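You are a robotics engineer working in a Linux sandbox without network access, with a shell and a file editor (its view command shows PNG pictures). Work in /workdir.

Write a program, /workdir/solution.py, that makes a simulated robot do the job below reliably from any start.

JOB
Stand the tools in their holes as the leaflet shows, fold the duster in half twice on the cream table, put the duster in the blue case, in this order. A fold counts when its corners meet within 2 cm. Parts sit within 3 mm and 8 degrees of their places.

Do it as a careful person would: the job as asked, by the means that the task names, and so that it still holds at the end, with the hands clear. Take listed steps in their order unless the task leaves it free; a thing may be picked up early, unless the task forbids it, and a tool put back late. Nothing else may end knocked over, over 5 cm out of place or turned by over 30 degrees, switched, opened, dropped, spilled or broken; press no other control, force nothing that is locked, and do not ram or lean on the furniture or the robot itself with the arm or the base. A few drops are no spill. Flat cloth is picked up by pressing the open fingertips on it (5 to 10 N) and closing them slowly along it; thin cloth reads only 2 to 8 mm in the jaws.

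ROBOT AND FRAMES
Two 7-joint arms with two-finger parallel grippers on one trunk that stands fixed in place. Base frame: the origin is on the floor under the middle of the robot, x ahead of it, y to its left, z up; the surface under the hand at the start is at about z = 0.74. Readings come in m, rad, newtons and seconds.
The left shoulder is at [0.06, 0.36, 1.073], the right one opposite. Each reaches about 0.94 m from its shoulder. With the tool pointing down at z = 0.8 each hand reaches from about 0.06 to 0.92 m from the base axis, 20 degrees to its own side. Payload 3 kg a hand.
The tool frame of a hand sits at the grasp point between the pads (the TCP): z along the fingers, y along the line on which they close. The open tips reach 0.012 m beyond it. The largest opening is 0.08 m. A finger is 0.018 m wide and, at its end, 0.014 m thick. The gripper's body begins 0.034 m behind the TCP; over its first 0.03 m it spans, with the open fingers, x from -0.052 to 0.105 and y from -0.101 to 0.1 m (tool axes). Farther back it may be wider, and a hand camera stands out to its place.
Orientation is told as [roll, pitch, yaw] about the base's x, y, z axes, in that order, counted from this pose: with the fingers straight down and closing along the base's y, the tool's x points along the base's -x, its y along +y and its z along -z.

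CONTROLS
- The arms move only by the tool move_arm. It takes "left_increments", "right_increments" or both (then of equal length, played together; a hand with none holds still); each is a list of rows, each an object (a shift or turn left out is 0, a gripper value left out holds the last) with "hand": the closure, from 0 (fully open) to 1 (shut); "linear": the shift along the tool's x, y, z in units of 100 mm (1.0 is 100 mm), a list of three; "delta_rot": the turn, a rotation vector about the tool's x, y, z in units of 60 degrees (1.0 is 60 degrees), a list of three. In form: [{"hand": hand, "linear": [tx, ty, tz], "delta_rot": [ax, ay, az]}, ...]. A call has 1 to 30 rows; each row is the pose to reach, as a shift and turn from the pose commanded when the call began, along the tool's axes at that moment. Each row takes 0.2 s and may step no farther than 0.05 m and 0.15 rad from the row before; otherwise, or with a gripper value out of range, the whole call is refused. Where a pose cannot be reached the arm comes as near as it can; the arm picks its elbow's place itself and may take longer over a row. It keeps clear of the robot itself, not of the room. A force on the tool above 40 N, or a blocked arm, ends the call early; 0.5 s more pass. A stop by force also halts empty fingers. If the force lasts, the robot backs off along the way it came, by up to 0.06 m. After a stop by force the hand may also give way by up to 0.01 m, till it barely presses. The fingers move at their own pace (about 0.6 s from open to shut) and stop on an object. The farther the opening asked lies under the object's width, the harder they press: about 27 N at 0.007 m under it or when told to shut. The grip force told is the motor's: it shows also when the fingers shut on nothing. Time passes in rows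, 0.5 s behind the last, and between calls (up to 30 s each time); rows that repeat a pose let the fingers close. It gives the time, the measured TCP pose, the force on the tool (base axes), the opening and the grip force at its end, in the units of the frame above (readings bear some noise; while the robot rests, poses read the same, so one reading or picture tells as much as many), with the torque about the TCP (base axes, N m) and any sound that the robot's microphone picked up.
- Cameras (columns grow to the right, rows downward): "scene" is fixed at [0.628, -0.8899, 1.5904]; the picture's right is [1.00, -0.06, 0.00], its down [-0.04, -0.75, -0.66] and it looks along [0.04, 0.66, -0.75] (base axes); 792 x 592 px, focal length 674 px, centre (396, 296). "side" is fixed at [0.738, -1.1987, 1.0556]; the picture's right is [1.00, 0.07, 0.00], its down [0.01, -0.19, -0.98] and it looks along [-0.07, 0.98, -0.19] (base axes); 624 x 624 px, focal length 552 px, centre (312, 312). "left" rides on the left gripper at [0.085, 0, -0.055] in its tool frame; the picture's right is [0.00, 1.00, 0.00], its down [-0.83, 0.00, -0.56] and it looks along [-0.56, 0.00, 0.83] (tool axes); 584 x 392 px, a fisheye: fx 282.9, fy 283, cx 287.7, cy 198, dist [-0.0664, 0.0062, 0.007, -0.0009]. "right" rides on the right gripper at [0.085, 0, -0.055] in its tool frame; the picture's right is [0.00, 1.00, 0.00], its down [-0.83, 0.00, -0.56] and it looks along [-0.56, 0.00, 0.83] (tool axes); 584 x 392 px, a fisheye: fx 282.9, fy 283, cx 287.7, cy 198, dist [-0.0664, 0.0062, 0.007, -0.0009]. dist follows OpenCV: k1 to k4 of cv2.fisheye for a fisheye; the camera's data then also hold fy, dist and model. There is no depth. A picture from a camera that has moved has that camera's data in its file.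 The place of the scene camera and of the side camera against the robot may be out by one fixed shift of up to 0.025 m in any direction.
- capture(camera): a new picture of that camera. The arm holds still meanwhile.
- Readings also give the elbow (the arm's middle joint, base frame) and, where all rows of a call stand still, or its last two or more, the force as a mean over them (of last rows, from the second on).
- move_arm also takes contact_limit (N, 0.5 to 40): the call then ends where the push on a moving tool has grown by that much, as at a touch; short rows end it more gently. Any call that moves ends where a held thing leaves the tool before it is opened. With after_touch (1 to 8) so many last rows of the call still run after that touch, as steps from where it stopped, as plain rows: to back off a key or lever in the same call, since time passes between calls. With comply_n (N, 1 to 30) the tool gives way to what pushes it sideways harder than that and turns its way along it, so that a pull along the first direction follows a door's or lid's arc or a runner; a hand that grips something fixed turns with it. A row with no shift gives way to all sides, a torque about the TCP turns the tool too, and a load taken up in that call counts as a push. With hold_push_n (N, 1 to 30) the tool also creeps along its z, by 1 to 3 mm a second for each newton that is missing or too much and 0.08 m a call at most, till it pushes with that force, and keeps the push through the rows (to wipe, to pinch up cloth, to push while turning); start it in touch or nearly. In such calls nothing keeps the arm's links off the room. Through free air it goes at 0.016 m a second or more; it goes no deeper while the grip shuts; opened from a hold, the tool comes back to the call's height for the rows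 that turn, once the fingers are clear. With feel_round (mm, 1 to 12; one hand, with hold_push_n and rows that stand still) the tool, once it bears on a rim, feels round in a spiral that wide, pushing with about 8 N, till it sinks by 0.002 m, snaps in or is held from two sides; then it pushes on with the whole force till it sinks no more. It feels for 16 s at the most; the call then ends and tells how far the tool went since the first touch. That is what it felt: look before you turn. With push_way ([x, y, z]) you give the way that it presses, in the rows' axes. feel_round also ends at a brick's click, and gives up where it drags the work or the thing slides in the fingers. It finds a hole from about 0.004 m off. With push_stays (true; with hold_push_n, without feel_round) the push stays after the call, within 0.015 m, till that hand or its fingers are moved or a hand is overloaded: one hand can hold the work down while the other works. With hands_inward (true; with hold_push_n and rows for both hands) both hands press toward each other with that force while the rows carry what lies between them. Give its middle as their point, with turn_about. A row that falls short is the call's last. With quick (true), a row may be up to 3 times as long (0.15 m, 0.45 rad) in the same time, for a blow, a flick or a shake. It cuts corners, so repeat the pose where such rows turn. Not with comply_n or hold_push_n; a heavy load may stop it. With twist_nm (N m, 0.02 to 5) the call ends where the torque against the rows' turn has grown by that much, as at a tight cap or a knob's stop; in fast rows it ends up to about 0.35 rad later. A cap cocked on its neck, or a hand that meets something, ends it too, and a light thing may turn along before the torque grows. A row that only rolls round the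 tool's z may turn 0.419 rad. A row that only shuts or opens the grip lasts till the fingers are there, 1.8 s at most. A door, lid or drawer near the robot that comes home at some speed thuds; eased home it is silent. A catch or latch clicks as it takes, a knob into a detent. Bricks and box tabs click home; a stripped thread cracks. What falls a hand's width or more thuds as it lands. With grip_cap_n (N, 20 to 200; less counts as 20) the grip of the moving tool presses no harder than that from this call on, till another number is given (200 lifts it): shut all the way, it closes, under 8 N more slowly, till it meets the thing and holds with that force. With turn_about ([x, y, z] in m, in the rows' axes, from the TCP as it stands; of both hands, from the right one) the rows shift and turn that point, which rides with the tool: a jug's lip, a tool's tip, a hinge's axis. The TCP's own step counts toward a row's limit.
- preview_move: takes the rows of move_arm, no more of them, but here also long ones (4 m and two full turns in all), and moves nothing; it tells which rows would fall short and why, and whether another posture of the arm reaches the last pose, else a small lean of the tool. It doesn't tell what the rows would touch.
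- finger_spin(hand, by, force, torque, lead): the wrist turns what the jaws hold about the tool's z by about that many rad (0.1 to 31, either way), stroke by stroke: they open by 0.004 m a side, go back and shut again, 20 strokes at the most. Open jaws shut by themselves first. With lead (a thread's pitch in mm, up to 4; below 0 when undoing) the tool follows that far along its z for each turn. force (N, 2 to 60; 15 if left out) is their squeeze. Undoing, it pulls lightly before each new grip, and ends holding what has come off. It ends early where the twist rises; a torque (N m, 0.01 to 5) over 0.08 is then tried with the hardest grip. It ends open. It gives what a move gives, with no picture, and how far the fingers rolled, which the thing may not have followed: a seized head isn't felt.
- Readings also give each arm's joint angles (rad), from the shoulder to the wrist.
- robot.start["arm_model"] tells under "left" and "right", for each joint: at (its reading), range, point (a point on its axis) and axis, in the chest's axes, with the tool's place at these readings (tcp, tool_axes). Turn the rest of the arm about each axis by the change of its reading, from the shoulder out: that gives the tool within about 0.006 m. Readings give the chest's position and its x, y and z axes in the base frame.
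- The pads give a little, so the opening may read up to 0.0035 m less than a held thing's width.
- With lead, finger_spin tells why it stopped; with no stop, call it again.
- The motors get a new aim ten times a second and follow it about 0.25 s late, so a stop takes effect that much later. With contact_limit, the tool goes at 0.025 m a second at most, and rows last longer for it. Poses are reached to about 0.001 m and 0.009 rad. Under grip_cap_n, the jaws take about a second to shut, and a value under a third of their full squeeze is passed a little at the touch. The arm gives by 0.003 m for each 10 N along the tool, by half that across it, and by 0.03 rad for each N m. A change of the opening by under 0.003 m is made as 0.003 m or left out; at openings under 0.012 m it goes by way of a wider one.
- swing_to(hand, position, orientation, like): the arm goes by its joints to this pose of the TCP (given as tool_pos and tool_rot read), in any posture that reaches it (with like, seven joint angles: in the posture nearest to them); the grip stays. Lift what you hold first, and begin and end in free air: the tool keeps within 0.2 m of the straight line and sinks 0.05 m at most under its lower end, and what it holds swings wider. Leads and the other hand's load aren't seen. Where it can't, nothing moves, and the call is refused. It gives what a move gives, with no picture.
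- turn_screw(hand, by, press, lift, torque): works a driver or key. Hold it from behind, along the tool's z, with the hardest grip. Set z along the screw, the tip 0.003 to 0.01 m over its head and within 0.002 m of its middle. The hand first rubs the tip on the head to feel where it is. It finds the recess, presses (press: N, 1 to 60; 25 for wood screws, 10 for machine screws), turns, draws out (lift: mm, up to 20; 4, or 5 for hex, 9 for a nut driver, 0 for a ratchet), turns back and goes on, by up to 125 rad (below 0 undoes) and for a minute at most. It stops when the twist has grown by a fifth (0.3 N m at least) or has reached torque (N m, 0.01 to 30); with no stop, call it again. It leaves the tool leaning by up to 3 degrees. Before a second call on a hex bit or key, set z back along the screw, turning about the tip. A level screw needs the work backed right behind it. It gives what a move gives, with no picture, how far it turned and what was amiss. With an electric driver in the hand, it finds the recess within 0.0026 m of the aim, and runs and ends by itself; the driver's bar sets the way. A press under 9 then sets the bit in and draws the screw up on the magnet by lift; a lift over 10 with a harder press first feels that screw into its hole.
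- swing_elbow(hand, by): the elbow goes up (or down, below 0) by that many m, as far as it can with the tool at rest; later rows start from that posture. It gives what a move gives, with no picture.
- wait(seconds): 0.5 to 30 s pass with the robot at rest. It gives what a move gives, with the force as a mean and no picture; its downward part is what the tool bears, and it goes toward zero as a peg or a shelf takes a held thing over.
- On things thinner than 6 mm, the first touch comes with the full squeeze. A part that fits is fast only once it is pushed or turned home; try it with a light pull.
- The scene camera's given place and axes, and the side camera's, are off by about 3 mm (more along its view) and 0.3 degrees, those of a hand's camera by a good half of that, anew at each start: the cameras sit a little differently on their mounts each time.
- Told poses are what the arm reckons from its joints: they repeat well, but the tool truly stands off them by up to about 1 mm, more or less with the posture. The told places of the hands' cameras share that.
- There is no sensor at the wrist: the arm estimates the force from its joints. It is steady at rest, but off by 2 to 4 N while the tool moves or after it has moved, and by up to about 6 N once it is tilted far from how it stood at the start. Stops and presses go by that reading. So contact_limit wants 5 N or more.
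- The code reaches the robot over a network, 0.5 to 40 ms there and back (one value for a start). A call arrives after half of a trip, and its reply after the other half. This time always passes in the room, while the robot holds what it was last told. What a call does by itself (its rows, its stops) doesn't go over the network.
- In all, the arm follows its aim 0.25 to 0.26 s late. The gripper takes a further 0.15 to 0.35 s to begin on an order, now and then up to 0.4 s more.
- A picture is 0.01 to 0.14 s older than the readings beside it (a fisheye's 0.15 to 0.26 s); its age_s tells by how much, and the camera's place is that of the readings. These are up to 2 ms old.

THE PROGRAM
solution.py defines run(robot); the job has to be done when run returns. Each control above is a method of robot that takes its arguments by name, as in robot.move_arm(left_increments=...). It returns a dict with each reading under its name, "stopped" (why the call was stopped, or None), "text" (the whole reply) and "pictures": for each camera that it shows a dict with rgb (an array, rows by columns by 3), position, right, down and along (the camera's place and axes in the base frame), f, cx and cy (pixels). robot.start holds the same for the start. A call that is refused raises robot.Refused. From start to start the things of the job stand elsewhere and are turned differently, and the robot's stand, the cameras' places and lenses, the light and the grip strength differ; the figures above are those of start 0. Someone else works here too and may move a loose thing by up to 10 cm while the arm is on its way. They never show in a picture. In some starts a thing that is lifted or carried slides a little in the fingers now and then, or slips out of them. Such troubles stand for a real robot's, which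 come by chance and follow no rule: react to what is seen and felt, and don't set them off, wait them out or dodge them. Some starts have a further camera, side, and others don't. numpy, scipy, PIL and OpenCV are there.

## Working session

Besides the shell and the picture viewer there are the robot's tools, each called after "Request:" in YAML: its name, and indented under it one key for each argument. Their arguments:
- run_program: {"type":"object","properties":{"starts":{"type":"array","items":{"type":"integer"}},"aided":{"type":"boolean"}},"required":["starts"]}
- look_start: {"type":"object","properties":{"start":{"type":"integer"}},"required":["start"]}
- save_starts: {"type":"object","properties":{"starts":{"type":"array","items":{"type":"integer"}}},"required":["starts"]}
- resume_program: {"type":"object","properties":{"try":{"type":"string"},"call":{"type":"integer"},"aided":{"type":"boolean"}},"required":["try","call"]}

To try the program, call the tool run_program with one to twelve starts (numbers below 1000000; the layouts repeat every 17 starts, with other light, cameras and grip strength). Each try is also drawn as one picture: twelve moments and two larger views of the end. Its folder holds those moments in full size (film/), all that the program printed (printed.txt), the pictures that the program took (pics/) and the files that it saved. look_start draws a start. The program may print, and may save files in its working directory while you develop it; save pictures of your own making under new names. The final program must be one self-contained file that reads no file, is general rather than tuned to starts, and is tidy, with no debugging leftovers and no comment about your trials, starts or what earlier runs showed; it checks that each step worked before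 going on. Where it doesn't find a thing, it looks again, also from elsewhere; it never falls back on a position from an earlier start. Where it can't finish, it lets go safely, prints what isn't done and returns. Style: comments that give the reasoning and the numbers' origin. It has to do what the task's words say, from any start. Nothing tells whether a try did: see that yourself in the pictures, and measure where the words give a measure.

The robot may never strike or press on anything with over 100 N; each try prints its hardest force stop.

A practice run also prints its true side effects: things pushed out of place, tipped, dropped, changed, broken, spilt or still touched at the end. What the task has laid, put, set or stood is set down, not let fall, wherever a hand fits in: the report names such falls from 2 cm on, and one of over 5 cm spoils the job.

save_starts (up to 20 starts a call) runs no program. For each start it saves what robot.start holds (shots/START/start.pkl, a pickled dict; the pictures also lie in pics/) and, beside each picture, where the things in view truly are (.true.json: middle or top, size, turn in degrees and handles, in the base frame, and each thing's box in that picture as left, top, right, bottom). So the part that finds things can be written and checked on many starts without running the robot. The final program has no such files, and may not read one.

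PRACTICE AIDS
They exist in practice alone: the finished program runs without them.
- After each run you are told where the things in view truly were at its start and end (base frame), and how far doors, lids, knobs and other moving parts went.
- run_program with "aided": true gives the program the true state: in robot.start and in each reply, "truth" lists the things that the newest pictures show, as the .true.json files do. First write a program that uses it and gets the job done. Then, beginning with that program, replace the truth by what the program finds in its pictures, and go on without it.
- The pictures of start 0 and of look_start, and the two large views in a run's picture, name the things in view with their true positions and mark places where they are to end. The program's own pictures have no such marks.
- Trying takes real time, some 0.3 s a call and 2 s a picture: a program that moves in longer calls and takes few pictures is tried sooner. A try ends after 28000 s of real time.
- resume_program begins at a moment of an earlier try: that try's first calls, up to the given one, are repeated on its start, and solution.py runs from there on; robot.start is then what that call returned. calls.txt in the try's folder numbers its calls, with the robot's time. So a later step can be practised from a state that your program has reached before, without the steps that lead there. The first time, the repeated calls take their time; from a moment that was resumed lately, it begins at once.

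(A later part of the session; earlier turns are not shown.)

```bash
cd /workdir; cat src/70_duster.py
```

```text
# ----------------------------------------------------------------------------
# Steps 2 and 3: the duster. Places are (u, v) in the table's frame, and so are yaws.
# ----------------------------------------------------------------------------

SIDE = 0.293                    # the duster's edge, measured in pictures of it lying flat
CLOTH_Z = TABLE_Z + 0.002       # the top of one layer
PINCH_OPENING = 0.06
BITE = 0.012                    # a corner is pinched this far from its edges
OVERHANG = 0.018                # so much of the folded duster stands out stiffly over the table's end
CELL = 0.002
V = dict(bite=0.012, off=0.010, taut=0.003, short=0.012, z=0.764, roll=10, press=0)  #DEV
CASE_ASIDE = (0.455, 0.15)      # where the case waits, between the folding place and the shirt


def across(direction):
    return np.array([-direction[1], direction[0]])


def lean_apart(spacing):
    """The wrists need 0.26 m between them, and stand 0.3 m behind the TCPs."""
    return float(np.degrees(max(0.26 - spacing, 0) / 0.6)) * 1.8


class Outline:
    """The duster as one picture shows it, laid on a grid of the table."""

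    def __init__(self, view, table, z=CLOTH_Z, up_to_v=WALL_V):
        places = table.grid((-0.1, 0.72), (-0.1, up_to_v), CELL, z)
        self.view, self.places, self.cells = view, places, table.uv(places)
        yellow = ndimage.binary_opening(view.read(view.colour('yellow'), places) > 0.5, iterations=2)
        # Its sheen and the blur pale the outermost 5 mm.
        paler = (view.read(view.features[1], places) < -0.4) & (view.read(view.features[0], places) < 0.32)
        self.mask = ndimage.binary_fill_holes(ndimage.binary_dilation(largest_patch(yellow), iterations=3, mask=paler))
        self.points = self.cells[self.mask]
        self.area = len(self.points) * CELL ** 2
        if self.area < 0.004:       # the oiler shows as less than half of this, the tightest heap as more
            raise Setback('the duster is not in the picture')
        border = max(cv2.findContours(self.mask.astype(np.uint8), cv2.RETR_LIST, cv2.CHAIN_APPROX_NONE)[0], key=len)
        self.border = border[:, 0, 1], border[:, 0, 0]
        self.rim = self.cells[self.border]

    def tip(self, direction):
        reach = self.points @ unit(direction)
        return self.points[reach > reach.max() - CELL].mean(0)

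    def inward(self, tip):
        """The line that halves the cloth's angle at a tip."""
        near = self.points[np.linalg.norm(self.points - tip, axis=1) < 0.035]
        return unit(near.mean(0) - tip)

    def depth(self):
        """For each point of the duster, its distance from the rim."""
        return ndimage.distance_transform_edt(self.mask)[self.mask] * CELL

    def bluntness(self):
        """For each point of the rim, the cloth's share of its surroundings: 0.25 at a square corner."""
        disc = cv2.getStructuringElement(cv2.MORPH_ELLIPSE, (31, 31)).astype(np.float32)
        return cv2.filter2D(self.mask.astype(np.float32), -1, disc / disc.sum())[self.border]

    def corner(self, tip):
        """Where the hems meet at that tip; None unless it lies flat and square."""
        distance = np.linalg.norm(self.rim - tip, axis=1)
        near = self.rim[(distance > 0.012) & (distance < 0.06)]
        side = (near - tip) @ across(self.inward(tip)) > 0
        if min(side.sum(), (~side).sum()) < 12:
            return None
        hems = near[side], near[~side]
        normals = np.array([np.linalg.svd(hem - hem.mean(0))[2][1] for hem in hems])
        if abs(normals[0] @ normals[1]) > 0.35:     # 20 degrees off square
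            return None
        meet = np.linalg.solve(normals, [n @ hem.mean(0) for n, hem in zip(normals, hems)])
        # Blur rounds a flat corner off by up to 6 mm. The rim's cells lie half a cell inside.
        return meet - 0.7 * CELL * self.inward(tip) if span(meet, tip) < 0.011 else None

    def edges(self):
        """Pairs of rim points to lift the duster by, the best first. After a draw the front tip is a
        true corner, and the straight rim that runs from it a hem. The rim at the back, where the
        hands were, would only give the same lay again."""
        blunt = self.bluntness()
        sharpest = np.flatnonzero((blunt == ndimage.minimum_filter1d(blunt, 15, mode='wrap')) & (blunt < 0.38))
        picks = np.union1d(sharpest, np.arange(0, len(self.rim), 7))
        front = self.rim[:, 1].min()
        bonus = np.isin(picks, sharpest) * np.interp(self.rim[picks, 1] - front, (0.02, 0.12), (0.07, 0.02))
        pairs = []
        for i, j in itertools.permutations(range(len(picks)), 2):
            a, b = self.rim[picks[i]], self.rim[picks[j]]
            # Nearer than 0.185 m the wrists would meet; aslant the other way the arms would cross.
            if 0.185 < span(a, b) < SIDE + 0.02 and -100 < azimuth(b - a) < 45:
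                beside = (self.rim - a) @ across(unit(b - a))
                side = 1 if beside.max() < -beside.min() else -1
                outward = side * across(unit(b - a))
                worth = (0.5 * span(a, b) + bonus[i] + bonus[j] - 2 * min((side * beside).max(), 0.04)
                         - 0.15 * max(outward[1], 0) - 0.001 * max(azimuth(b - a) - 15, 0))
                pairs.append((worth, a, b, outward))
        return [pair[1:] for pair in sorted(pairs, key=lambda pair: -pair[0])]

    def rim_at(self, place, outward):
        """The duster's outermost point in the lane that a finger sweeps through the place."""
        offsets = self.points - place
        lane = offsets[(abs(offsets @ across(outward)) < 0.005) & (abs(offsets @ outward) < 0.06)]
        return place + outward * (lane @ outward).max() if len(lane) else place

    def box(self):
        """Middle and sides (along u, along v) of the smallest rectangle round the duster."""
        middle, sides, angle = cv2.minAreaRect(self.rim.astype(np.float32))
        return np.array(middle), np.array(sides if abs(wrap(angle, 0, 180)) < 45 else sides[::-1]) + CELL


class DusterStep:
    def __init__(self, bench):
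        self.bench, self.table = bench, bench.table
        self.left, self.right = bench.left, bench.right
        self.home = Case(*bench.case.centre[:2], bench.case.yaw)
        self.tried = []     # places where the hand came up empty

    # -- looking and taking hold

    def axes(self, yaw, lean=0.0, roll=0.0):
        return pose(self.table.yaw + yaw, lean, roll)

    def yaw_of(self, arm):
        return wrap(split(arm.R)[1] - self.table.yaw)

    def look(self, u, v, z=1.08, height=CLOTH_Z):
        view = self.bench.look(self.table.point(u, v - 0.04, z), self.table.yaw + 90)
        outline = Outline(view, self.table, height)
        self.dev('look area %.2f' % (outline.area / SIDE ** 2))  #DEV
        return outline

    def find(self, u, v):
        """Looks where the duster should be, then all over the table, and again from over its middle."""
        for place in ((u, v), (0.15, 0.2), (0.45, 0.2), (0.15, 0.45)):
            try:
                outline = self.look(*place, 1.12)
            except Setback:
                continue
            middle = outline.points.mean(0)
            return outline if span(middle, place) < 0.12 else self.look(*np.clip(middle, 0.05, (0.55, 0.4)), 1.12)
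        raise Setback('the duster was not found')

    def dev(self, *a):  #DEV
        T = TRUTH.get('duster'); C = T and np.c_[self.table.uv(T['own_corners']), np.array(T['own_corners'])[:, 2] - TABLE_Z]  #DEV
        log('[%.0f p%d]' % (self.right.time, dev_note.n), *a, T and np.round(C * 1000).astype(int).tolist(), 'w %.4f %.4f' % (self.left.width, self.right.width), 'elb %.2f %.2f' % (self.left.elbow[2], self.right.elbow[2]))  #DEV

    def off_walls(self, places):
        """By how much places are too near the case for the open fingers (0.045 m), or the table's edges."""
        case = self.bench.case
        xy = abs(Table(case.centre, case.yaw).uv(self.table.point(*places.T))) - CASE_HALF
        return np.maximum(0.05 - abs(xy.max(1)), 0) + np.maximum(0.03 - places.min(1), 0)

    def untried(self, places):
        return np.all([np.linalg.norm(places - place, axis=1) > 0.025 for place in self.tried + [(9, 9)]], axis=0)

    def plan_touch(self, arm, place, yaws, opening, lean=0):
        """The hand's pose with its open fingertips on the table at the place, for the best of the
        yaws; it leans more than asked only to reach. None if there is no room or reach."""
        bench, best = self.bench, (-np.inf, None)
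        for (rank, yaw), more in itertools.product(enumerate(yaws), (0, 10, -10, 20, -20, 30)):
            R = self.axes(yaw, lean + more)
            p = self.table.point(*place) - TIP * R[:, 2]
            if arm.yaw_free(split(R)[1], p) and arm.reaches(p, R) and arm.reaches(p + 0.05 * UP, R):
                room = min(hand_clearance(p, R, opening, bench.case.standing()), bench.room(p, R), 0.015)
                worth = 1e4 * room - 5 * rank - abs(more)
                if room > 0.003 and worth > best[0] and abs(lean + more) <= 30:
                    best = worth, (p, R)
        return best[1]

    def hover(self, arm, touch, opening):
        if touch is None:
            raise Setback(f'the {arm.side} hand cannot get at the duster')
        p, R = touch
        self.bench.travel(arm, at(p, TABLE_Z + 0.06), R, opening)
        arm.raise_elbow()
        arm.go(to(at(p, TABLE_Z + 0.04), R, rows=2))    # the fingertips are still over the rim's height

    def holds(self, arm):
        return 0.0008 < arm.width < 0.016       # a pinch of one layer reads 0.002, a handful up to 0.012

    def check_held(self, *arms):
        for arm in arms:
            if not self.holds(arm):
                raise Setback(f'the {arm.side} hand does not hold the duster')

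    def grab(self, outline):
        """A handful from the middle of a heap. At the back the fingers close along
        the wooden block's length, so that they cannot take that as well."""
        arm, places = self.right, outline.points
        place = places[(outline.depth() - 2 * self.off_walls(places) + self.untried(places)).argmax()]
        self.tried.append(place)
        yaws = (90, 75, 105, 270) if place[1] > 0.26 else (90, 60, 120, 30, 150, 0, 180)
        self.hover(arm, self.plan_touch(arm, place, yaws, 0.064), 0.064)
        arm.attempt(to(at(arm.p, TABLE_Z + 0.018), rows=5), contact_limit=6)
        arm.attempt(to(opening=0.0), to(), to())
        self.dev('grab', place, arm.p[2])  #DEV
        self.check_held(arm)

    def pinch(self, arm, outline, touch):
        """Sets the open fingertips down and closes them slowly. On cloth they press with 7 N, as the
        task says. Astride a corner they slide on the bare table, where they judder from 4 N on."""
        self.hover(arm, touch, PINCH_OPENING)
        p, R = touch
        for limit in (6, 9):    # the force reading may jump by 6 N as the arm sets off
            arm.attempt(to(at(p, TABLE_Z + 0.005), R, rows=12), contact_limit=limit)
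            if arm.p[2] < TABLE_Z + 0.03:
                break
        z0 = arm.p[2]  #DEV
        fingertips = [self.table.uv(p + way * (PINCH_OPENING / 2 + 0.006) * R[:, 1]) for way in (-1, 1)]
        on_cloth = any(np.linalg.norm(outline.points - tip, axis=1).min() < 0.005 for tip in fingertips)
        for force in (7 if on_cloth else 2, 2, 1):
            closing = [to(opening=w) for w in np.arange(arm.width - 0.004, 0.011, -0.004)]
            if arm.attempt(to(), *closing, to(opening=0.0, rows=3),
                           hold_push_n=force, push_way=(arm.R.T @ -UP).tolist()):
                break
        self.dev('pinch', arm.side, self.table.uv(p + TIP * R[:, 2]), 'yaw %.0f' % self.yaw_of(arm), 'touch %.4f' % z0, on_cloth, force)  #DEV
        self.check_held(arm)

    def let_go(self, *arms):
        together({arm: [to(opening=max(0.04, arm.width), rows=4), to(arm.p + 0.03 * UP, rows=2),
                        to(at(arm.p, max(arm.p[2] + 0.04, TRAVEL_Z - 0.03)), opening=MAX_OPENING)] for arm in arms})

    def move(self, arm, *stations, step=0.045):
        """One hand through stations (u, v, z, yaw), leaning as its reach asks for."""
        goals = [to(self.table.point(u, v, z), self.axes(yaw)) for u, v, z, yaw in stations]
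        arm.go(*(to(p, arm.leant(p, R)) for p, R, _ in arm.plan(goals, step)), step=step + 0.001)

    def step_aside(self, arm):
        """Out of the other arm's way and its pictures."""
        u, v, z, yaw = (0.5, -0.03, 1.0, 110) if arm is self.right else (-0.17, 0.42, 1.1, -30)
        p = self.table.point(u, v, z)
        self.bench.travel(arm, p, arm.leant(p, self.axes(yaw)))

    def both(self, goals, step=0.045):
        if not together(goals, step):
            raise Setback('the hands did not get where they should')

    def carry(self, spacing, *stations, step=0.045):
        """Both hands, spacing apart along u and cameras outside, through stations (u of their middle,
        v, z, roll). Before the table only the left one rolls: its palm would meet the right shoulder."""
        goals, lean = {self.left: [], self.right: []}, max(lean_apart(spacing), 5)
        for u, v, z, roll in stations:
            goals[self.left].append(to(self.table.point(u - spacing / 2, v, z), self.axes(0, lean + 5, roll)))
            goals[self.right].append(to(self.table.point(u + spacing / 2, v, z), self.axes(180, lean - 5, -max(roll, 0))))
        self.both(goals, step)
        self.check_held(self.left, self.right)

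    # -- making room

    def make_room(self):
        """The heap goes to the back, and the case to where the heap lay, with its strip at the back."""
        arm = self.right
        for _ in range(6):
            outline = self.find(0.36, 0.2)
            if np.mean((outline.points[:, 0] > 0.29) & (outline.points[:, 1] < 0.36)) < 0.03 \
                    and np.mean(outline.points[:, 1] < 0.3) < 0.03:
                return slide_case(self.bench, Case(*self.table.point(*CASE_ASIDE)[:2], self.table.yaw))
            try:
                self.grab(outline)
                self.move(arm, (*self.table.uv(arm.p), 1.17, 70), (0.11, 0.49, 1.15, 80))
                arm.wait(1)
                self.move(arm, (0.11, 0.49, 0.95, 80), (0.13, 0.46, 0.79, 80), step=0.025)
            except Setback as setback:
                log('SETBACK', setback)  #DEV
            self.let_go(arm)
        raise Setback('the duster could not be moved out of the way')

    # -- spreading

    def pull_out(self, outline):
        """One hand lets a heap hang and draws it out along u, long enough for two hands. It takes
        the sharpest tip that has bare table round it, else a handful."""
        arm, rim = self.right, outline.rim
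        worth = (np.linalg.norm(rim - outline.points.mean(0), axis=1) - outline.bluntness()
                 - 10 * self.off_walls(rim) - (rim[:, 1] > 0.26) - ~self.untried(rim))
        if worth.max() > -0.4:
            tip = rim[worth.argmax()]
            inward = outline.inward(tip)
            self.tried.append(tip)
            yaws = azimuth(inward) + np.array([0, 180, 20, 200, -20, 160])
            self.pinch(arm, outline, self.plan_touch(arm, tip + BITE * inward, yaws, PINCH_OPENING))
        else:
            self.grab(outline)
        self.lay_out(arm)

    def lay_out(self, arm):
        yaw, start, end = (90, 0.12, 0.30) if arm is self.right else (0, 0.2, 0.04)
        self.move(arm, (*self.table.uv(arm.p), max(arm.p[2], 1.1), self.yaw_of(arm)), (start, 0.15, 1.15, yaw))
        self.check_held(arm)
        self.move(arm, (start, 0.15, 0.93, yaw), (end, 0.15, 0.79, yaw), step=0.035)
        self.let_go(arm)
        self.tried = []

    def take_edge(self, outline):
        """Both hands pinch the best edge near its ends, across it, with one fingertip on the cloth:
        this takes only the top layer. Returns whether it seems a whole hem; None if no edge will do."""
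        for a, b, outward in outline.edges():
            corners = outline.corner(a), outline.corner(b)
            whole = all(c is not None for c in corners) and abs(span(*corners) - SIDE) < 0.014
            a, b = corners if whole else (a, b)
            along, bite = unit(b - a), BITE if whole else BITE + 0.004
            # The less the fingers gather, the less a corner is tucked under when it is let go.
            places = np.array([outline.rim_at(place, outward) + (V['off'] if whole else 0.004) * outward
                               for place in (a + bite * along, b - bite * along)])
            if self.off_walls(places + 0.02 * abs(outward)).any() or not self.untried(places).all():
                continue
            touches = [self.plan_touch(arm, place, [azimuth(way * along)], PINCH_OPENING, lean_apart(span(*places)))
                       for arm, place, way in zip((self.left, self.right), places, (1, -1))]
            if all(touches):
                break
        else:
            return None
        log('edge', a, b, whole, '%.3f' % span(a, b))  #DEV
        self.step_aside(self.right)
        for arm, touch in zip((self.left, self.right), touches):
            self.pinch(arm, outline, touch)
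        return whole

    def draw_on(self, spacing, u):
        """Both hands hang the duster before the table's front edge and begin to draw it onto
        the top. The edge smooths out the lower corners, which would land tucked under."""
        self.carry(spacing, (u, 0.15, 0.93, 0), (u, 0.09, 1.06, 0))
        self.carry(spacing, (u, 0.04, 1.06, -40), (u, -0.04, 1.05, -50), (u, -0.04, 0.92, -50), step=0.03)
        self.carry(spacing, (u, 0.04, 0.88, -35), (u, 0.13, 0.83, 0), step=0.02)

    def lay_down(self, spacing, u):
        self.carry(spacing, (u, 0.32, 0.79, 15), step=0.025)
        self.let_go(self.left, self.right)
        self.step_aside(self.left)
        self.tried = []

    def spread_and_fold(self):
        """One round of spreading; True if it went on into the first fold."""
        outline = self.find(0.17, 0.19)
        whole = self.take_edge(outline)
        if whole is None:
            self.pull_out(outline)
            return False
        spacing = span(self.left.p, self.right.p)
        if whole and self.fold_once(spacing + V['taut']):
            return True
        self.draw_on(spacing - 0.004, 0.165)
        self.lay_down(spacing - 0.004, 0.165)
        return False

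    # -- folding

    def lower_corners(self, up_to_v):
        """The corners that lie on the table, each in the picture of the hand over it."""
        corners = []
        for arm, way in ((self.left, -1), (self.right, 1)):
            view = self.bench.view(arm)
            # The left camera is not calibrated, but it has the table's corner to measure from.
            table = (arm is self.left and fit_table([view], self.table)) or self.table
            arm is self.left and log('Lframe', self.table.uv(table.corner), table.yaw - self.table.yaw)  #DEV
            outline = Outline(view, table, CLOTH_Z, up_to_v)
            corners.append(outline.corner(outline.tip((way, -1))))
        self.dev('lower', corners)  #DEV
        return corners

    def fold_once(self, spacing):
        """Draws the duster, held by two corners, onto the table and lays these back on the others. It
        ends as a strip along u that stands out over the table's end. False if it did not lie flat."""
        left, right = self.left, self.right
        u = SIDE / 2 - OVERHANG + 0.014     # the part that stands out pulls the rest that much after it
        for _ in range(3):
            self.draw_on(spacing, u)
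            self.carry(spacing, (u, 0.345, 0.85, 0), (u, 0.25, 0.865, 0), step=0.02)
            near, far = self.lower_corners(0.21)
            if far is None or far[1] > 0.15:
                return False
            error = far[0] - (SIDE - OVERHANG)
            if abs(error) < 0.008 and near is not None and abs(span(near, far) - SIDE) < 0.014:
                break
            u -= 0.7 * error
        else:
            return False
        along = unit(far - near)
        for stations, step in ((((0.07, 0.80), (0.04, 0.778)), 0.012), (((V['short'], V['z']),), 0.007)):
            self.both({arm: [to(self.table.point(*((near + far - way * spacing * along) / 2 + short * across(along)), z),
                                self.axes(90 - 90 * way, 5 + 5 * way, V['roll'] * way)) for short, z in stations]
                       for arm, way in ((left, 1), (right, -1))}, step)
        self.check_held(left, right)
        self.let_go(left, right)
        self.step_aside(left)
        return True

    def recover(self):
        """After a setback: what is still held is laid down on the table, and both hands are cleared."""
        left, right = self.left, self.right
        holder = next((arm for arm in (right, left) if self.holds(arm) and arm.p[2] > TABLE_Z + 0.03), None)
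        for arm in (right, left):
            if arm is not holder:
                self.let_go(arm)
                self.step_aside(arm)
        if holder:
            self.lay_out(holder)
            self.step_aside(holder)

    def at_end(self, v, u, z, roll, apart=0.0, opening=None, rows=1):
        """Goals for both hands side by side on the strip whose free edge lies at v, with the fingertips
        at (u, z). They lean apart, cameras outside, and close in the plane in which the strip is folded."""
        goals = {}
        for arm, way, inset in ((self.right, 1, 0.014), (self.left, -1, 0.118)):
            R = self.axes(90 * way, 22, roll * way)
            goals[arm] = to(self.table.point(u, v + inset - way * apart, z) - TIP * R[:, 2], R, opening, rows)
        return goals

    def pair(self, *stations, step=0.015):
        self.both({arm: [goals[arm] for goals in stations] for arm in (self.left, self.right)}, step)

    def fold_again(self, outline):
        """Takes both layers where they stand out over the table's end (a pinch from above gets only
        the upper one), and lays that end on the far one. The new crease stands out in its turn."""
        left, right, table = self.left, self.right, self.table
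        v = np.percentile(outline.points[outline.points[:, 0] < 0.03, 1], 0.5)
        for arm, (p, R, _, _) in self.at_end(v, -0.04, 0.88, -40, 0.1).items():
            self.bench.travel(arm, p, R, 0.072)
        self.pair(self.at_end(v, -0.04, 0.83, -40, 0.04), self.at_end(v, -0.04, 0.775, -40), step=0.03)
        self.pair(self.at_end(v, 0.003, 0.746, -40, rows=5), self.at_end(v, 0.003, 0.746, -40, opening=0.0, rows=5))
        self.dev('ends')  #DEV
        self.check_held(left, right)
        self.pair(self.at_end(v, -0.04, 0.77, -40), self.at_end(v, -0.115, 0.82, -30), self.at_end(v, -0.03, 0.86, 0))
        far = Outline(self.bench.view(right), table, CLOTH_Z + 0.002).points
        end = np.percentile(far[(far[:, 0] < 0.25) & (abs(far[:, 1] - v - 0.04) < 0.03), 0], 99.5)
        self.dev('far end', end)  #DEV
        self.pair(self.at_end(v, end - 0.07, 0.80, 8), self.at_end(v, end - 0.04, 0.775, 8),
                  self.at_end(v, end - 0.02, 0.762, 8, rows=4))
        self.check_held(left, right)
        self.pair(self.at_end(v, end - 0.02, 0.762, 8, opening=0.04, rows=5), self.at_end(v, end, 0.782, 8),
                  self.at_end(v, end, 0.87, 8, 0.05, MAX_OPENING), step=0.025)
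        self.step_aside(left)

    # -- putting it into the case

    def put_away(self, outline):
        """Takes all four layers at the crease and tows the duster, lying flat, round and over the
        case's wall. Lifted by one point it would collapse."""
        arm, table, bench = self.right, self.table, self.bench
        v = np.median(outline.points[outline.points[:, 0] < 0.03, 1])
        inside = table.uv(bench.case.point(0, INSIDE_Y))
        R = self.axes(-90, 0, 40)

        def tips(u, z):
            return table.point(u, v, z) - TIP * R[:, 2]

        bench.travel(arm, tips(-0.04, 0.80), R, 0.072)
        arm.go(to(tips(-0.04, 0.775), R, rows=2), to(tips(0.003, 0.747), R, rows=5), to(opening=0.0, rows=5))
        self.dev('crease')  #DEV
        self.check_held(arm)
        # The duster turns about a point 0.09 m behind the grip, which is steered onto the case's middle line.
        pivot, course, goals = table.uv(arm.p) + (0.09, 0), 180.0, []
        while pivot[0] + 0.09 < inside[0] + 0.055 or course > 45:
            steer = np.clip(azimuth((0.08, inside[1] - pivot[1])) - course, -7, 7)
            course += steer
            pivot += heading(course)[:2] * (0.004 if abs(steer) == 7 else 0.012)
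            u, v = pivot + 0.09 * heading(course)[:2]
            z = np.interp(u - inside[0], (-0.2, -0.13, -0.03, 0.055), (0.775, 0.805, 0.805, 0.768))
            goals.append(to(table.point(u, v, z), self.axes(course + 90, 0, 15)))
        arm.go(*goals)
        self.check_held(arm)
        arm.attempt(to(opening=0.024, rows=4), to(arm.p + 0.01 * table.U + 0.015 * UP, rows=2),
                    to(at(arm.p + 0.01 * table.U, TRAVEL_Z), opening=MAX_OPENING))
```

```bash
cd /workdir; cat src/10_motion.py src/20_view.py src/25_table.py
```

```text
import pickle  #DEV
import itertools

import cv2
import numpy as np
from scipy import ndimage, optimize
from scipy.spatial.transform import Rotation

_log = open('log.txt', 'w')  #DEV
np.set_printoptions(precision=4, suppress=True, linewidth=200)  #DEV
def log(*a): _log.write(' '.join(str(x) for x in a) + '\n'); _log.flush()  #DEV

# ----------------------------------------------------------------------------
# Geometry. Lengths are in m, angles in degrees, points in the base frame.
# ----------------------------------------------------------------------------

UP = np.array([0.0, 0.0, 1.0])
TABLE_Z = 0.74                                  # from the task
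TOOL_DOWN = np.diag([-1.0, 1.0, -1.0])          # the tool's axes at [0, 0, 0]
SHOULDER = {'left': np.array([0.06, 0.36, 1.073]),
            'right': np.array([0.06, -0.36, 1.073])}
HAND_CAMERA = np.array([0.085, 0.0, -0.055])    # in the tool frame
MAX_OPENING = 0.08
TIP = 0.012                                     # fingertips beyond the TCP


class Setback(Exception):
    """A step did not work; the caller looks again and repeats it."""


def unit(v):
    v = np.asarray(v, float)
    return v / max(np.linalg.norm(v), 1e-12)


def at(p, z):
    """The point over or under p at height z."""
    return np.array([p[0], p[1], z])


def level(v):
    return at(v, 0.0)


def span(a, b):
    """Distance seen from above."""
    return float(np.hypot(a[0] - b[0], a[1] - b[1]))


def heading(angle):
    return np.array([np.cos(np.radians(angle)), np.sin(np.radians(angle)), 0.0])


def azimuth(v):
    return float(np.degrees(np.arctan2(v[1], v[0])))


def wrap(angle, about=0.0, period=360.0):
    return (angle - about + period / 2) % period - period / 2 + about


def turn(axis, angle):
    return Rotation.from_rotvec(np.asarray(axis, float) * np.radians(angle)).as_matrix()


def angle_between(A, B):
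    return float(np.degrees(Rotation.from_matrix(A.T @ B).magnitude()))


def pose(yaw, lean=0.0, roll=0.0):
    """Fingers down with the camera looking towards yaw; then leant so that they point
    that way (about the line on which they close), and rolled so that they point to the left."""
    return turn(heading(yaw), roll) @ turn(heading(yaw - 90), lean) @ turn(UP, yaw) @ TOOL_DOWN


def split(R):
    """The inverse of pose: the lean as a rotation vector in degrees, and the yaw."""
    axis = np.cross(-UP, R[:, 2])
    lean = np.degrees(np.arctan2(np.linalg.norm(axis), -R[2, 2]))
    upright = turn(unit(axis), -lean) @ R
    return unit(axis) * lean, azimuth(-upright[:, 0])


# ----------------------------------------------------------------------------
# Moving the arms
# ----------------------------------------------------------------------------

class Arm:
    """One arm. Moves are planned from the measured pose, so that what a stop or
    a push has left between the commanded and the true pose does not add up."""

    def __init__(self, robot, side):
        self.robot, self.side, self.shoulder = robot, side, SHOULDER[side]
        self.mirror = 1 if side == 'right' else -1      # the left arm is the right one's mirror image
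        self.other = None

    def read(self, reply):
        side = self.side
        self.p = np.array(reply[side + '_tool_pos'])
        self.R = Rotation.from_euler('xyz', reply[side + '_tool_rot']).as_matrix() @ TOOL_DOWN
        self.width = reply[side + '_width']
        self.force = np.array(reply[side + '_ft_force'])
        self.joints = np.array(reply[side + '_joint angles'])
        self.stopped = reply['stopped']
        self.text = reply['text']
        self.time = reply['time']  #DEV
        self.elbow = np.array(reply[side + '_elbow'])  #DEV

    def note(self, reply):
        self.read(reply)
        self.other.read(reply)

    def bearing(self, p):
        return azimuth(np.asarray(p) - self.shoulder)

    def wrist_turn(self, yaw, p):
        """The yaw against the arm's own direction. By arm_model the last joint
        allows -119 to 209 degrees of it; the angle is wrapped in the gap."""
        return wrap(self.mirror * (yaw - self.bearing(p)), 45.0)

    def yaw_free(self, yaw, p):
        return -100.0 <= self.wrist_turn(yaw, p) <= 190.0

    def stretch(self, p, R):
        """The wrist's distance from the shoulder. By arm_model the wrist lies 0.207 m
        behind the TCP and 0.088 m beside it, and the elbow allows 0.212 to 0.719 m."""
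        d = np.asarray(p) - 0.207 * R[:, 2] - self.shoulder
        along = d @ R[:, 2]
        return np.hypot(along, np.linalg.norm(d - along * R[:, 2]) - 0.088)

    def reaches(self, p, R):
        return 0.23 < self.stretch(p, R) < 0.704      # with some reserve at both ends

    def leant(self, p, R):
        """R, leant away from the shoulder or towards it as little as it takes to reach p."""
        axis = np.cross(heading(self.bearing(p)), UP) * (1 if self.stretch(p, R) > 0.5 else -1)
        for lean in range(61):
            if self.reaches(p, turn(axis, lean) @ R):
                break
        return turn(axis, lean) @ R

    def leg(self, start, goal, step, count=1):
        """Rows (place, axes, opening) from one pose to the next. Lean and yaw are
        blended apart, so the wrist never turns through the gap in its range."""
        (p0, R0), (p1, R1, opening) = start[:2], goal
        p1 = p0 if p1 is None else np.asarray(p1, float)
        R1 = R0 if R1 is None else R1
        (lean0, yaw0), (lean1, yaw1) = split(R0), split(R1)
        spin = wrap(yaw1 - yaw0)
        if abs(spin) > 20:
            spin = (self.mirror * (self.wrist_turn(yaw1, p1) - self.wrist_turn(yaw0, p0))
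                    + wrap(self.bearing(p1) - self.bearing(p0)))
        # A row may turn by 8.6 degrees and shift by 0.05 m at most.
        count = max(count, int(np.ceil(np.linalg.norm(p1 - p0) / step)),
                    int(np.ceil((abs(spin) + np.linalg.norm(lean1 - lean0)) / 8.0)))
        rows = []
        for s in np.arange(1, count + 1) / count:
            lean = Rotation.from_rotvec(lean0 + s * (lean1 - lean0), degrees=True).as_matrix()
            rows.append((p0 + s * (p1 - p0), lean @ pose(yaw0 + s * spin), opening))
        return rows

    def plan(self, goals, step):
        rows = [(self.p, self.R)]
        for goal in goals:
            rows += self.leg(rows[-1], goal[:3], step, goal[3])
        return rows[1:]

    def increments(self, rows, start):
        p0, R0 = start[:2]
        out = []
        for p, R, opening in rows:
            row = {'linear': (R0.T @ (p - p0) / 0.1).tolist(),
                   'delta_rot': (Rotation.from_matrix(R0.T @ R).as_rotvec(degrees=True) / 60).tolist()}
            if opening is not None:
                row['hand'] = float(np.clip(1 - opening / MAX_OPENING, 0, 1))
            out.append(row)
        return out

    def go(self, *goals, step=0.045, **options):
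        """Through the goals in turn (see to); a Setback unless the last is reached."""
        if not play({self: self.plan(goals, step)}, **options):
            raise Setback(f'the {self.side} arm did not get where it should')

    def attempt(self, *goals, step=0.045, **options):
        """The same for moves that may end at a touch: True if they ran through."""
        return play({self: self.plan(goals, step)}, **options)

    def swing(self, p, R):
        """By the joints, into the plain posture with the elbow up."""
        like = [np.radians(self.mirror * self.bearing(p)), 0.3, 0, 2.2, 0, 0.7,
                -np.radians(self.wrist_turn(split(R)[1], p))]
        angles = Rotation.from_matrix(R @ TOOL_DOWN).as_euler('xyz')
        try:
            self.note(self.robot.swing_to(hand=self.side, position=[float(x) for x in p],
                                          orientation=[float(x) for x in angles],
                                          like=[float(x) for x in like]))
        except self.robot.Refused as refusal:
            raise Setback(f'the {self.side} arm cannot swing: {refusal}')
        log(f'[{self.time:.0f}] swing', self.side, self.p, self.joints, self.stopped)  #DEV

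    def raise_elbow(self):
        """The arm picks its elbow's place itself and lets it sag to the side over time."""
        try:
            self.note(self.robot.swing_elbow(hand=self.side, by=0.3))
        except self.robot.Refused:
            pass    # it is as high as it gets

    def wait(self, seconds):
        self.note(self.robot.wait(seconds=seconds))

    def picture(self):
        """A hand camera's picture is up to 0.26 s old, so the arm settles first."""
        self.wait(0.5)
        reply = self.robot.capture(camera=self.side)
        dev_note(self, reply)  #DEV
        return reply['pictures'][self.side]


def to(p=None, R=None, opening=None, rows=1):
    """A goal: place, axes and opening (None keeps each), in at least so many rows."""
    return p, R, opening, rows


def play(plans, **options):
    """Sends rows of one or both arms, 30 to a call. True if all were reached."""
    arms = list(plans)
    count = len(plans[arms[0]])
    starts = {arm: (arm.p, arm.R) for arm in arms}
    for first in range(0, count, 30):
        parts = {arm: plans[arm][first:first + 30] for arm in arms}
        rows = {arm.side + '_increments': arm.increments(parts[arm], starts[arm]) for arm in arms}
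        try:
            arms[0].note(arms[0].robot.move_arm(**rows, **options))
        except arms[0].robot.Refused as refusal:
            raise Setback(f'a move was refused: {refusal}')
        starts = {arm: parts[arm][-1] for arm in arms}
        for arm in arms:
            off = np.linalg.norm(arm.p - starts[arm][0])
            short = off > 0.012 or angle_between(arm.R, starts[arm][1]) > 6
            if (short and not options) or (arm.stopped and 'contact_limit' not in options): log(f'[{arm.time:.0f}] !', arm.side, 'p', arm.p, 'off', arm.p - starts[arm][0], 'ang %.1f' % angle_between(arm.R, starts[arm][1]), 'q', arm.joints, 'F', arm.force, arm.text[:260] if not arm.stopped else arm.stopped[:160])  #DEV
            if arm.stopped or (short and 'hold_push_n' not in options):
                return False
    return True


def together(goals, step=0.045, **options):
    """Both arms through their goals, leg by leg in step. True if all were reached."""
    plans = {arm: [(arm.p, arm.R)] for arm in goals}
    for legs in zip(*goals.values()):
        legs = dict(zip(goals, legs))
        count = max(len(arm.leg(plans[arm][-1], g[:3], step, g[3])) for arm, g in legs.items())
        for arm, g in legs.items():
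            plans[arm] += arm.leg(plans[arm][-1], g[:3], step, count)
    return play({arm: rows[1:] for arm, rows in plans.items()}, **options)


TRUTH = {}  #DEV
def dev_note(arm, reply):  #DEV
    T = {t['name']: t for t in reply.get('truth', [])}; TRUTH.update(T)  #DEV
    dev_note.n = getattr(dev_note, 'n', 0) + 1  #DEV
    pickle.dump((reply['pictures'][arm.side], T, arm.p, arm.R), open('p%03d.pkl' % dev_note.n, 'wb'))  #DEV
dev_note.n = 0  #DEV


# ----------------------------------------------------------------------------
# Pictures
# ----------------------------------------------------------------------------

# Colours as measured in hand-camera pictures: ln(red/green) and ln(blue/green)
# against the table's, which cancels cast and shading, and ln(brightness) against
# the table's. Each is (lowest, highest, softness of these bounds).
ANY = (-9, 9, 1)
COLOURS = {
    'table': ((-0.03, 0.04, 0.02), (-0.07, 0.06, 0.03), (-0.7, 9, 0.1)),
    'paper': ((-0.03, 0.0, 0.015), (0.065, 0.11, 0.015), (-0.35, 9, 0.1)),
    'yellow': ((0.06, 0.32, 0.04), (-3, -0.56, 0.07), ANY),
    'brass': ((0.07, 0.27, 0.04), (-0.85, -0.44, 0.06), (-1.1, 9, 0.2)),
    'wood': ((0.19, 0.32, 0.03), (-0.6, -0.33, 0.05), ANY),
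    'block': ((0.11, 0.2, 0.02), (-0.36, -0.2, 0.04), (-0.9, 9, 0.2)),
    'steel': ((-0.03, 0.16, 0.04), (-0.3, 0.03, 0.06), (-1.0, 9, 0.2)),
    'dark': ((-0.06, 0.08, 0.04), (-0.08, 0.16, 0.06), (-2.2, -1.1, 0.15)),
    'red': ((0.7, 9, 0.15), (-0.6, 0.5, 0.1), ANY),
    'green': ((-9, -0.55, 0.12), (-1.2, -0.25, 0.1), ANY),
    'blue': ((-1.2, -0.2, 0.04), (0.33, 9, 0.05), ANY),
    'foam': ((-0.13, 0.02, 0.03), (0.08, 0.26, 0.04), (-9, -0.6, 0.12)),
}


class View:
    """A picture of a hand's camera (a fisheye), with the camera's place."""

    def __init__(self, picture, opening=MAX_OPENING, mount=np.zeros(6), tint=None):
        self.picture = picture
        self.rgb = picture['rgb'].astype(np.float32)
        self.correct(mount)
        self.clear = self._clear_of_hand(opening)
        smooth = cv2.GaussianBlur(self.rgb, (0, 0), 0.7) + 4    # the 4 tames grain in the dark
        self.ln = np.log(smooth)
        ratio, brightness = self.ln[..., [0, 2]] - self.ln[..., [1]], smooth.mean(-1)
        clear = self.clear > 0
        if tint is None:    # in a view from high up most of what is bright is the table
            tint = np.median(ratio[clear & (brightness > 0.7 * np.percentile(brightness[clear], 95))], 0)
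        self.tint, ratio = tint, ratio - tint
        # The exposure changes from picture to picture; the table is the yardstick.
        table = clear & (abs(ratio[..., 0]) < 0.04) & (abs(ratio[..., 1]) < 0.08)
        white = np.percentile(brightness[table], 80) if table.sum() > 1500 else 0
        white = max(white, np.percentile(brightness[clear], 80))
        self.features = ratio[..., 0], ratio[..., 1], np.log(brightness / white)
        self._maps = {}

    def _clear_of_hand(self, opening):
        """1 where neither the fingers, the palm nor the lens's black rim show."""
        rows, columns = self.rgb.shape[:2]
        ray = self.ray(np.dstack(np.meshgrid(np.arange(columns), np.arange(rows)))) @ self.axes
        tilt = np.radians(34)   # the camera looks this far from the tool's z towards the fingers
        inward = ray[..., 1] * np.cos(tilt) + ray[..., 2] * np.sin(tilt)
        ahead = ray[..., 2] * np.cos(tilt) - ray[..., 1] * np.sin(tilt)
        hidden = ray[..., 2] < np.cos(np.radians(60))
        for face in (0.011, 0.0, -0.011):
            length = (HAND_CAMERA[0] - face) / np.maximum(inward, 1e-6)
            out, z = abs(length * ray[..., 0]) - opening / 2, HAND_CAMERA[2] + length * ahead
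            hidden |= (z < TIP + 0.003) & (out > -0.004) & (out < 0.02 + 0.7 * (TIP - z))
        return (~hidden & (z > -0.023)).astype(np.float32)

    def colour(self, name):
        """Per pixel, from 0 to 1, how well it fits one of COLOURS."""
        if name not in self._maps:
            beyond = sum((np.maximum(np.maximum(low - f, f - high), 0) / soft) ** 2
                         for f, (low, high, soft) in zip(self.features, COLOURS[name]))
            self._maps[name] = (np.exp(-beyond / 2) * self.clear).astype(np.float32)
        return self._maps[name]

    def correct(self, mount):
        """Applies the mount's error: a shift (m) and a turn (rad) in the camera's axes."""
        axes = np.array([self.picture[k] for k in ('right', 'down', 'along')], float).T
        self.position = np.asarray(self.picture['position'], float) + axes @ mount[:3]
        self.axes = axes @ Rotation.from_rotvec(mount[3:]).as_matrix()

    def _bend(self, angle):
        k, a2 = self.picture['dist'], angle * angle
        return angle * (1 + a2 * (k[0] + a2 * (k[1] + a2 * (k[2] + a2 * k[3]))))

    def pixel(self, points):
        c = self.picture
        d = (np.asarray(points, float) - self.position) @ self.axes
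        r = np.hypot(d[..., 0], d[..., 1]) + 1e-12
        scale = self._bend(np.minimum(np.arctan2(r, d[..., 2]), 1.4)) / r
        return np.stack([c['cx'] + c['f'] * scale * d[..., 0],
                         c['cy'] + c['fy'] * scale * d[..., 1]], -1)

    def ray(self, pixels):
        c = self.picture
        xy = (np.asarray(pixels, float) - [c['cx'], c['cy']]) / [c['f'], c['fy']]
        r = np.linalg.norm(xy, axis=-1, keepdims=True) + 1e-12
        table = np.linspace(0, 1.4, 200)
        angle = np.interp(r, self._bend(table), table)
        return np.concatenate([xy / r * np.sin(angle), np.cos(angle)], -1) @ self.axes.T

    def on_plane(self, pixels, z):
        ray = self.ray(pixels)
        return self.position + ray * ((z - self.position[2]) / ray[..., 2])[..., None]

    def sample(self, image, pixels):
        """Bilinear values of an image of the picture's size, 0 outside it."""
        flat = np.asarray(pixels, np.float32).reshape(-1, 2)
        rows = np.resize(flat, (-(-len(flat) // 1024), 1024, 2))    # remap limits a side's length
        values = cv2.remap(image, rows, None, cv2.INTER_LINEAR)
        return values.reshape(-1, *image.shape[2:])[:len(flat)].reshape(
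            np.shape(pixels)[:-1] + image.shape[2:])

    def read(self, image, points):
        return self.sample(image, self.pixel(points))


# ----------------------------------------------------------------------------
# The table
# ----------------------------------------------------------------------------

class Table:
    """A frame at the table's corner nearest the robot, where both arms reach:
    u runs along the front edge (on the right arm's side), v along the near end."""

    def __init__(self, corner, yaw):
        self.corner, self.yaw = level(corner), yaw
        self.U, self.V = heading(yaw), heading(yaw + 90)

    def point(self, u, v, z=TABLE_Z):
        u, v = np.asarray(u, float)[..., None], np.asarray(v, float)[..., None]
        return self.corner + u * self.U + v * self.V + z * UP

    def uv(self, p):
        return (np.asarray(p, float)[..., :2] - self.corner[:2]) @ np.array([self.U[:2], self.V[:2]]).T

    def grid(self, u_range, v_range, step, z=TABLE_Z):
        return self.point(*np.meshgrid(np.arange(*u_range, step), np.arange(*v_range, step), indexing='ij'), z)


def largest_patch(mask):
    labels, count = ndimage.label(mask)
    return labels == 1 + np.argmax(np.bincount(labels.ravel())[1:]) if count else np.zeros_like(mask, bool)


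def find_table(view):
    """The two edges that meet nearest the robot, roughly; None if they do not show."""
    places = Table([0, 0], 0).grid((0, 1.2), (-0.9, 0.6), 0.005)
    # The floor has much the same hue, but at most 0.7 of the brightness.
    top = (view.read(view.colour('table'), places) > 0.8) & (view.read(view.features[2], places) > -0.3)
    top = ndimage.binary_opening(top)
    if top.sum() < 3000:
        return None
    bins, best = np.arange(-1.5, 1.5, 0.004), (0.0, None)
    for yaw in np.arange(-89.0, 0.0):
        # With the true yaw, the count of the top's points jumps at each of the edges.
        counts = [np.histogram(c, bins)[0].astype(float) for c in Table([0, 0], yaw).uv(places[top]).T]
        rises = [ndimage.gaussian_filter1d(c, 1.5, order=1) * (np.cumsum(c) < 0.08 * c.sum()) for c in counts]
        score = rises[0].max() * rises[1].max()
        if score > best[0]:
            best = score, Table(Table([0, 0], yaw).point(*(bins[r.argmax()] + 0.002 for r in rises)), yaw)
    return best[1]


def fit_table(views, table):
    """The same edges to a millimetre, where the top's colour ends; None if they do not show."""
    across, along = np.arange(-0.02, 0.02, 0.0005), np.arange(0.03, 0.5, 0.005)
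    edges = [], []
    for view in views:
        shade = view.features[2] + 3 * np.minimum(view.features[0], 0)  # the floor is darker and greener
        for k, edge in enumerate(edges):
            places = table.point(*np.meshgrid(across, along)[::1 - 2 * k])
            rise = ndimage.gaussian_filter1d(view.read(shade, places), 2, axis=1, order=1)
            peak = rise.argmax(1)
            inner = places[np.arange(len(peak)), np.minimum(peak + 10, len(across) - 1)]
            good = (view.read(view.colour('table'), inner) > 0.5) & (view.read(view.clear, places).min(1) > 0.9)
            edge.extend(places[np.arange(len(peak)), peak][good & (rise.max(1) > 0.015)])
    if min(len(edge) for edge in edges) < 12:
        return None

    def misfit(x):
        return np.concatenate([Table(x, x[2]).uv(edge)[:, k] for k, edge in enumerate(edges)]) * 1000

    x = optimize.least_squares(misfit, [*table.corner[:2], table.yaw], loss='cauchy', x_scale=[0.001, 0.001, 0.3]).x
    return Table(x, x[2]) if np.median(abs(misfit(x))) < 2 else None


class Leaflet:
    """A board 0.42 m wide that slants back by 27 degrees to a height of 0.265 m.
    x runs along its foot from the end near the robot, y back from that foot."""
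    SLANT = np.radians(27)

    def __init__(self, corner, yaw):
        self.frame = Table(corner, yaw)

    def distance(self, points):
        x, y = np.moveaxis(self.frame.uv(points), -1, 0)
        z = points[..., 2] - TABLE_Z
        return np.max([-x, x - 0.42, z * np.sin(self.SLANT) - y * np.cos(self.SLANT), z - 0.265], axis=0)


def find_leaflet(views, table):
    """By its white margin along the foot and up the near end; None if it does not show."""
    along, up = np.arange(0.02, 0.3, 0.03), np.arange(0.02, 0.2, 0.02)
    corners = table.grid((0.1, 0.5), (0.25, 0.55), 0.004, 0.0).reshape(-1, 1, 3)
    best = (0.6, None)
    for yaw in table.yaw + np.arange(-16, 17, 2):
        frame, score = Table([0, 0], yaw), 0
        for inward in (0.005, -0.005):
            x, height = np.r_[along, inward + 0 * up], np.r_[inward + 0 * along, up]
            points = corners + frame.point(x, height * np.tan(Leaflet.SLANT)) + height[:, None] * UP
            pixels = [view.pixel(points) for view in views]
            paper = sum(view.sample(view.colour('paper'), px) for view, px in zip(views, pixels))
            seen = sum(view.sample(view.clear, px) for view, px in zip(views, pixels))
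            score = score + np.sign(inward) * (paper / np.maximum(seen, 1)).mean(1)
        if score.max() > best[0]:
            best = score.max(), Leaflet(corners[score.argmax(), 0], yaw)
    log('leaflet', best[0], best[1] and (table.uv(best[1].frame.corner), best[1].frame.yaw))  #DEV
    return best[1]
```

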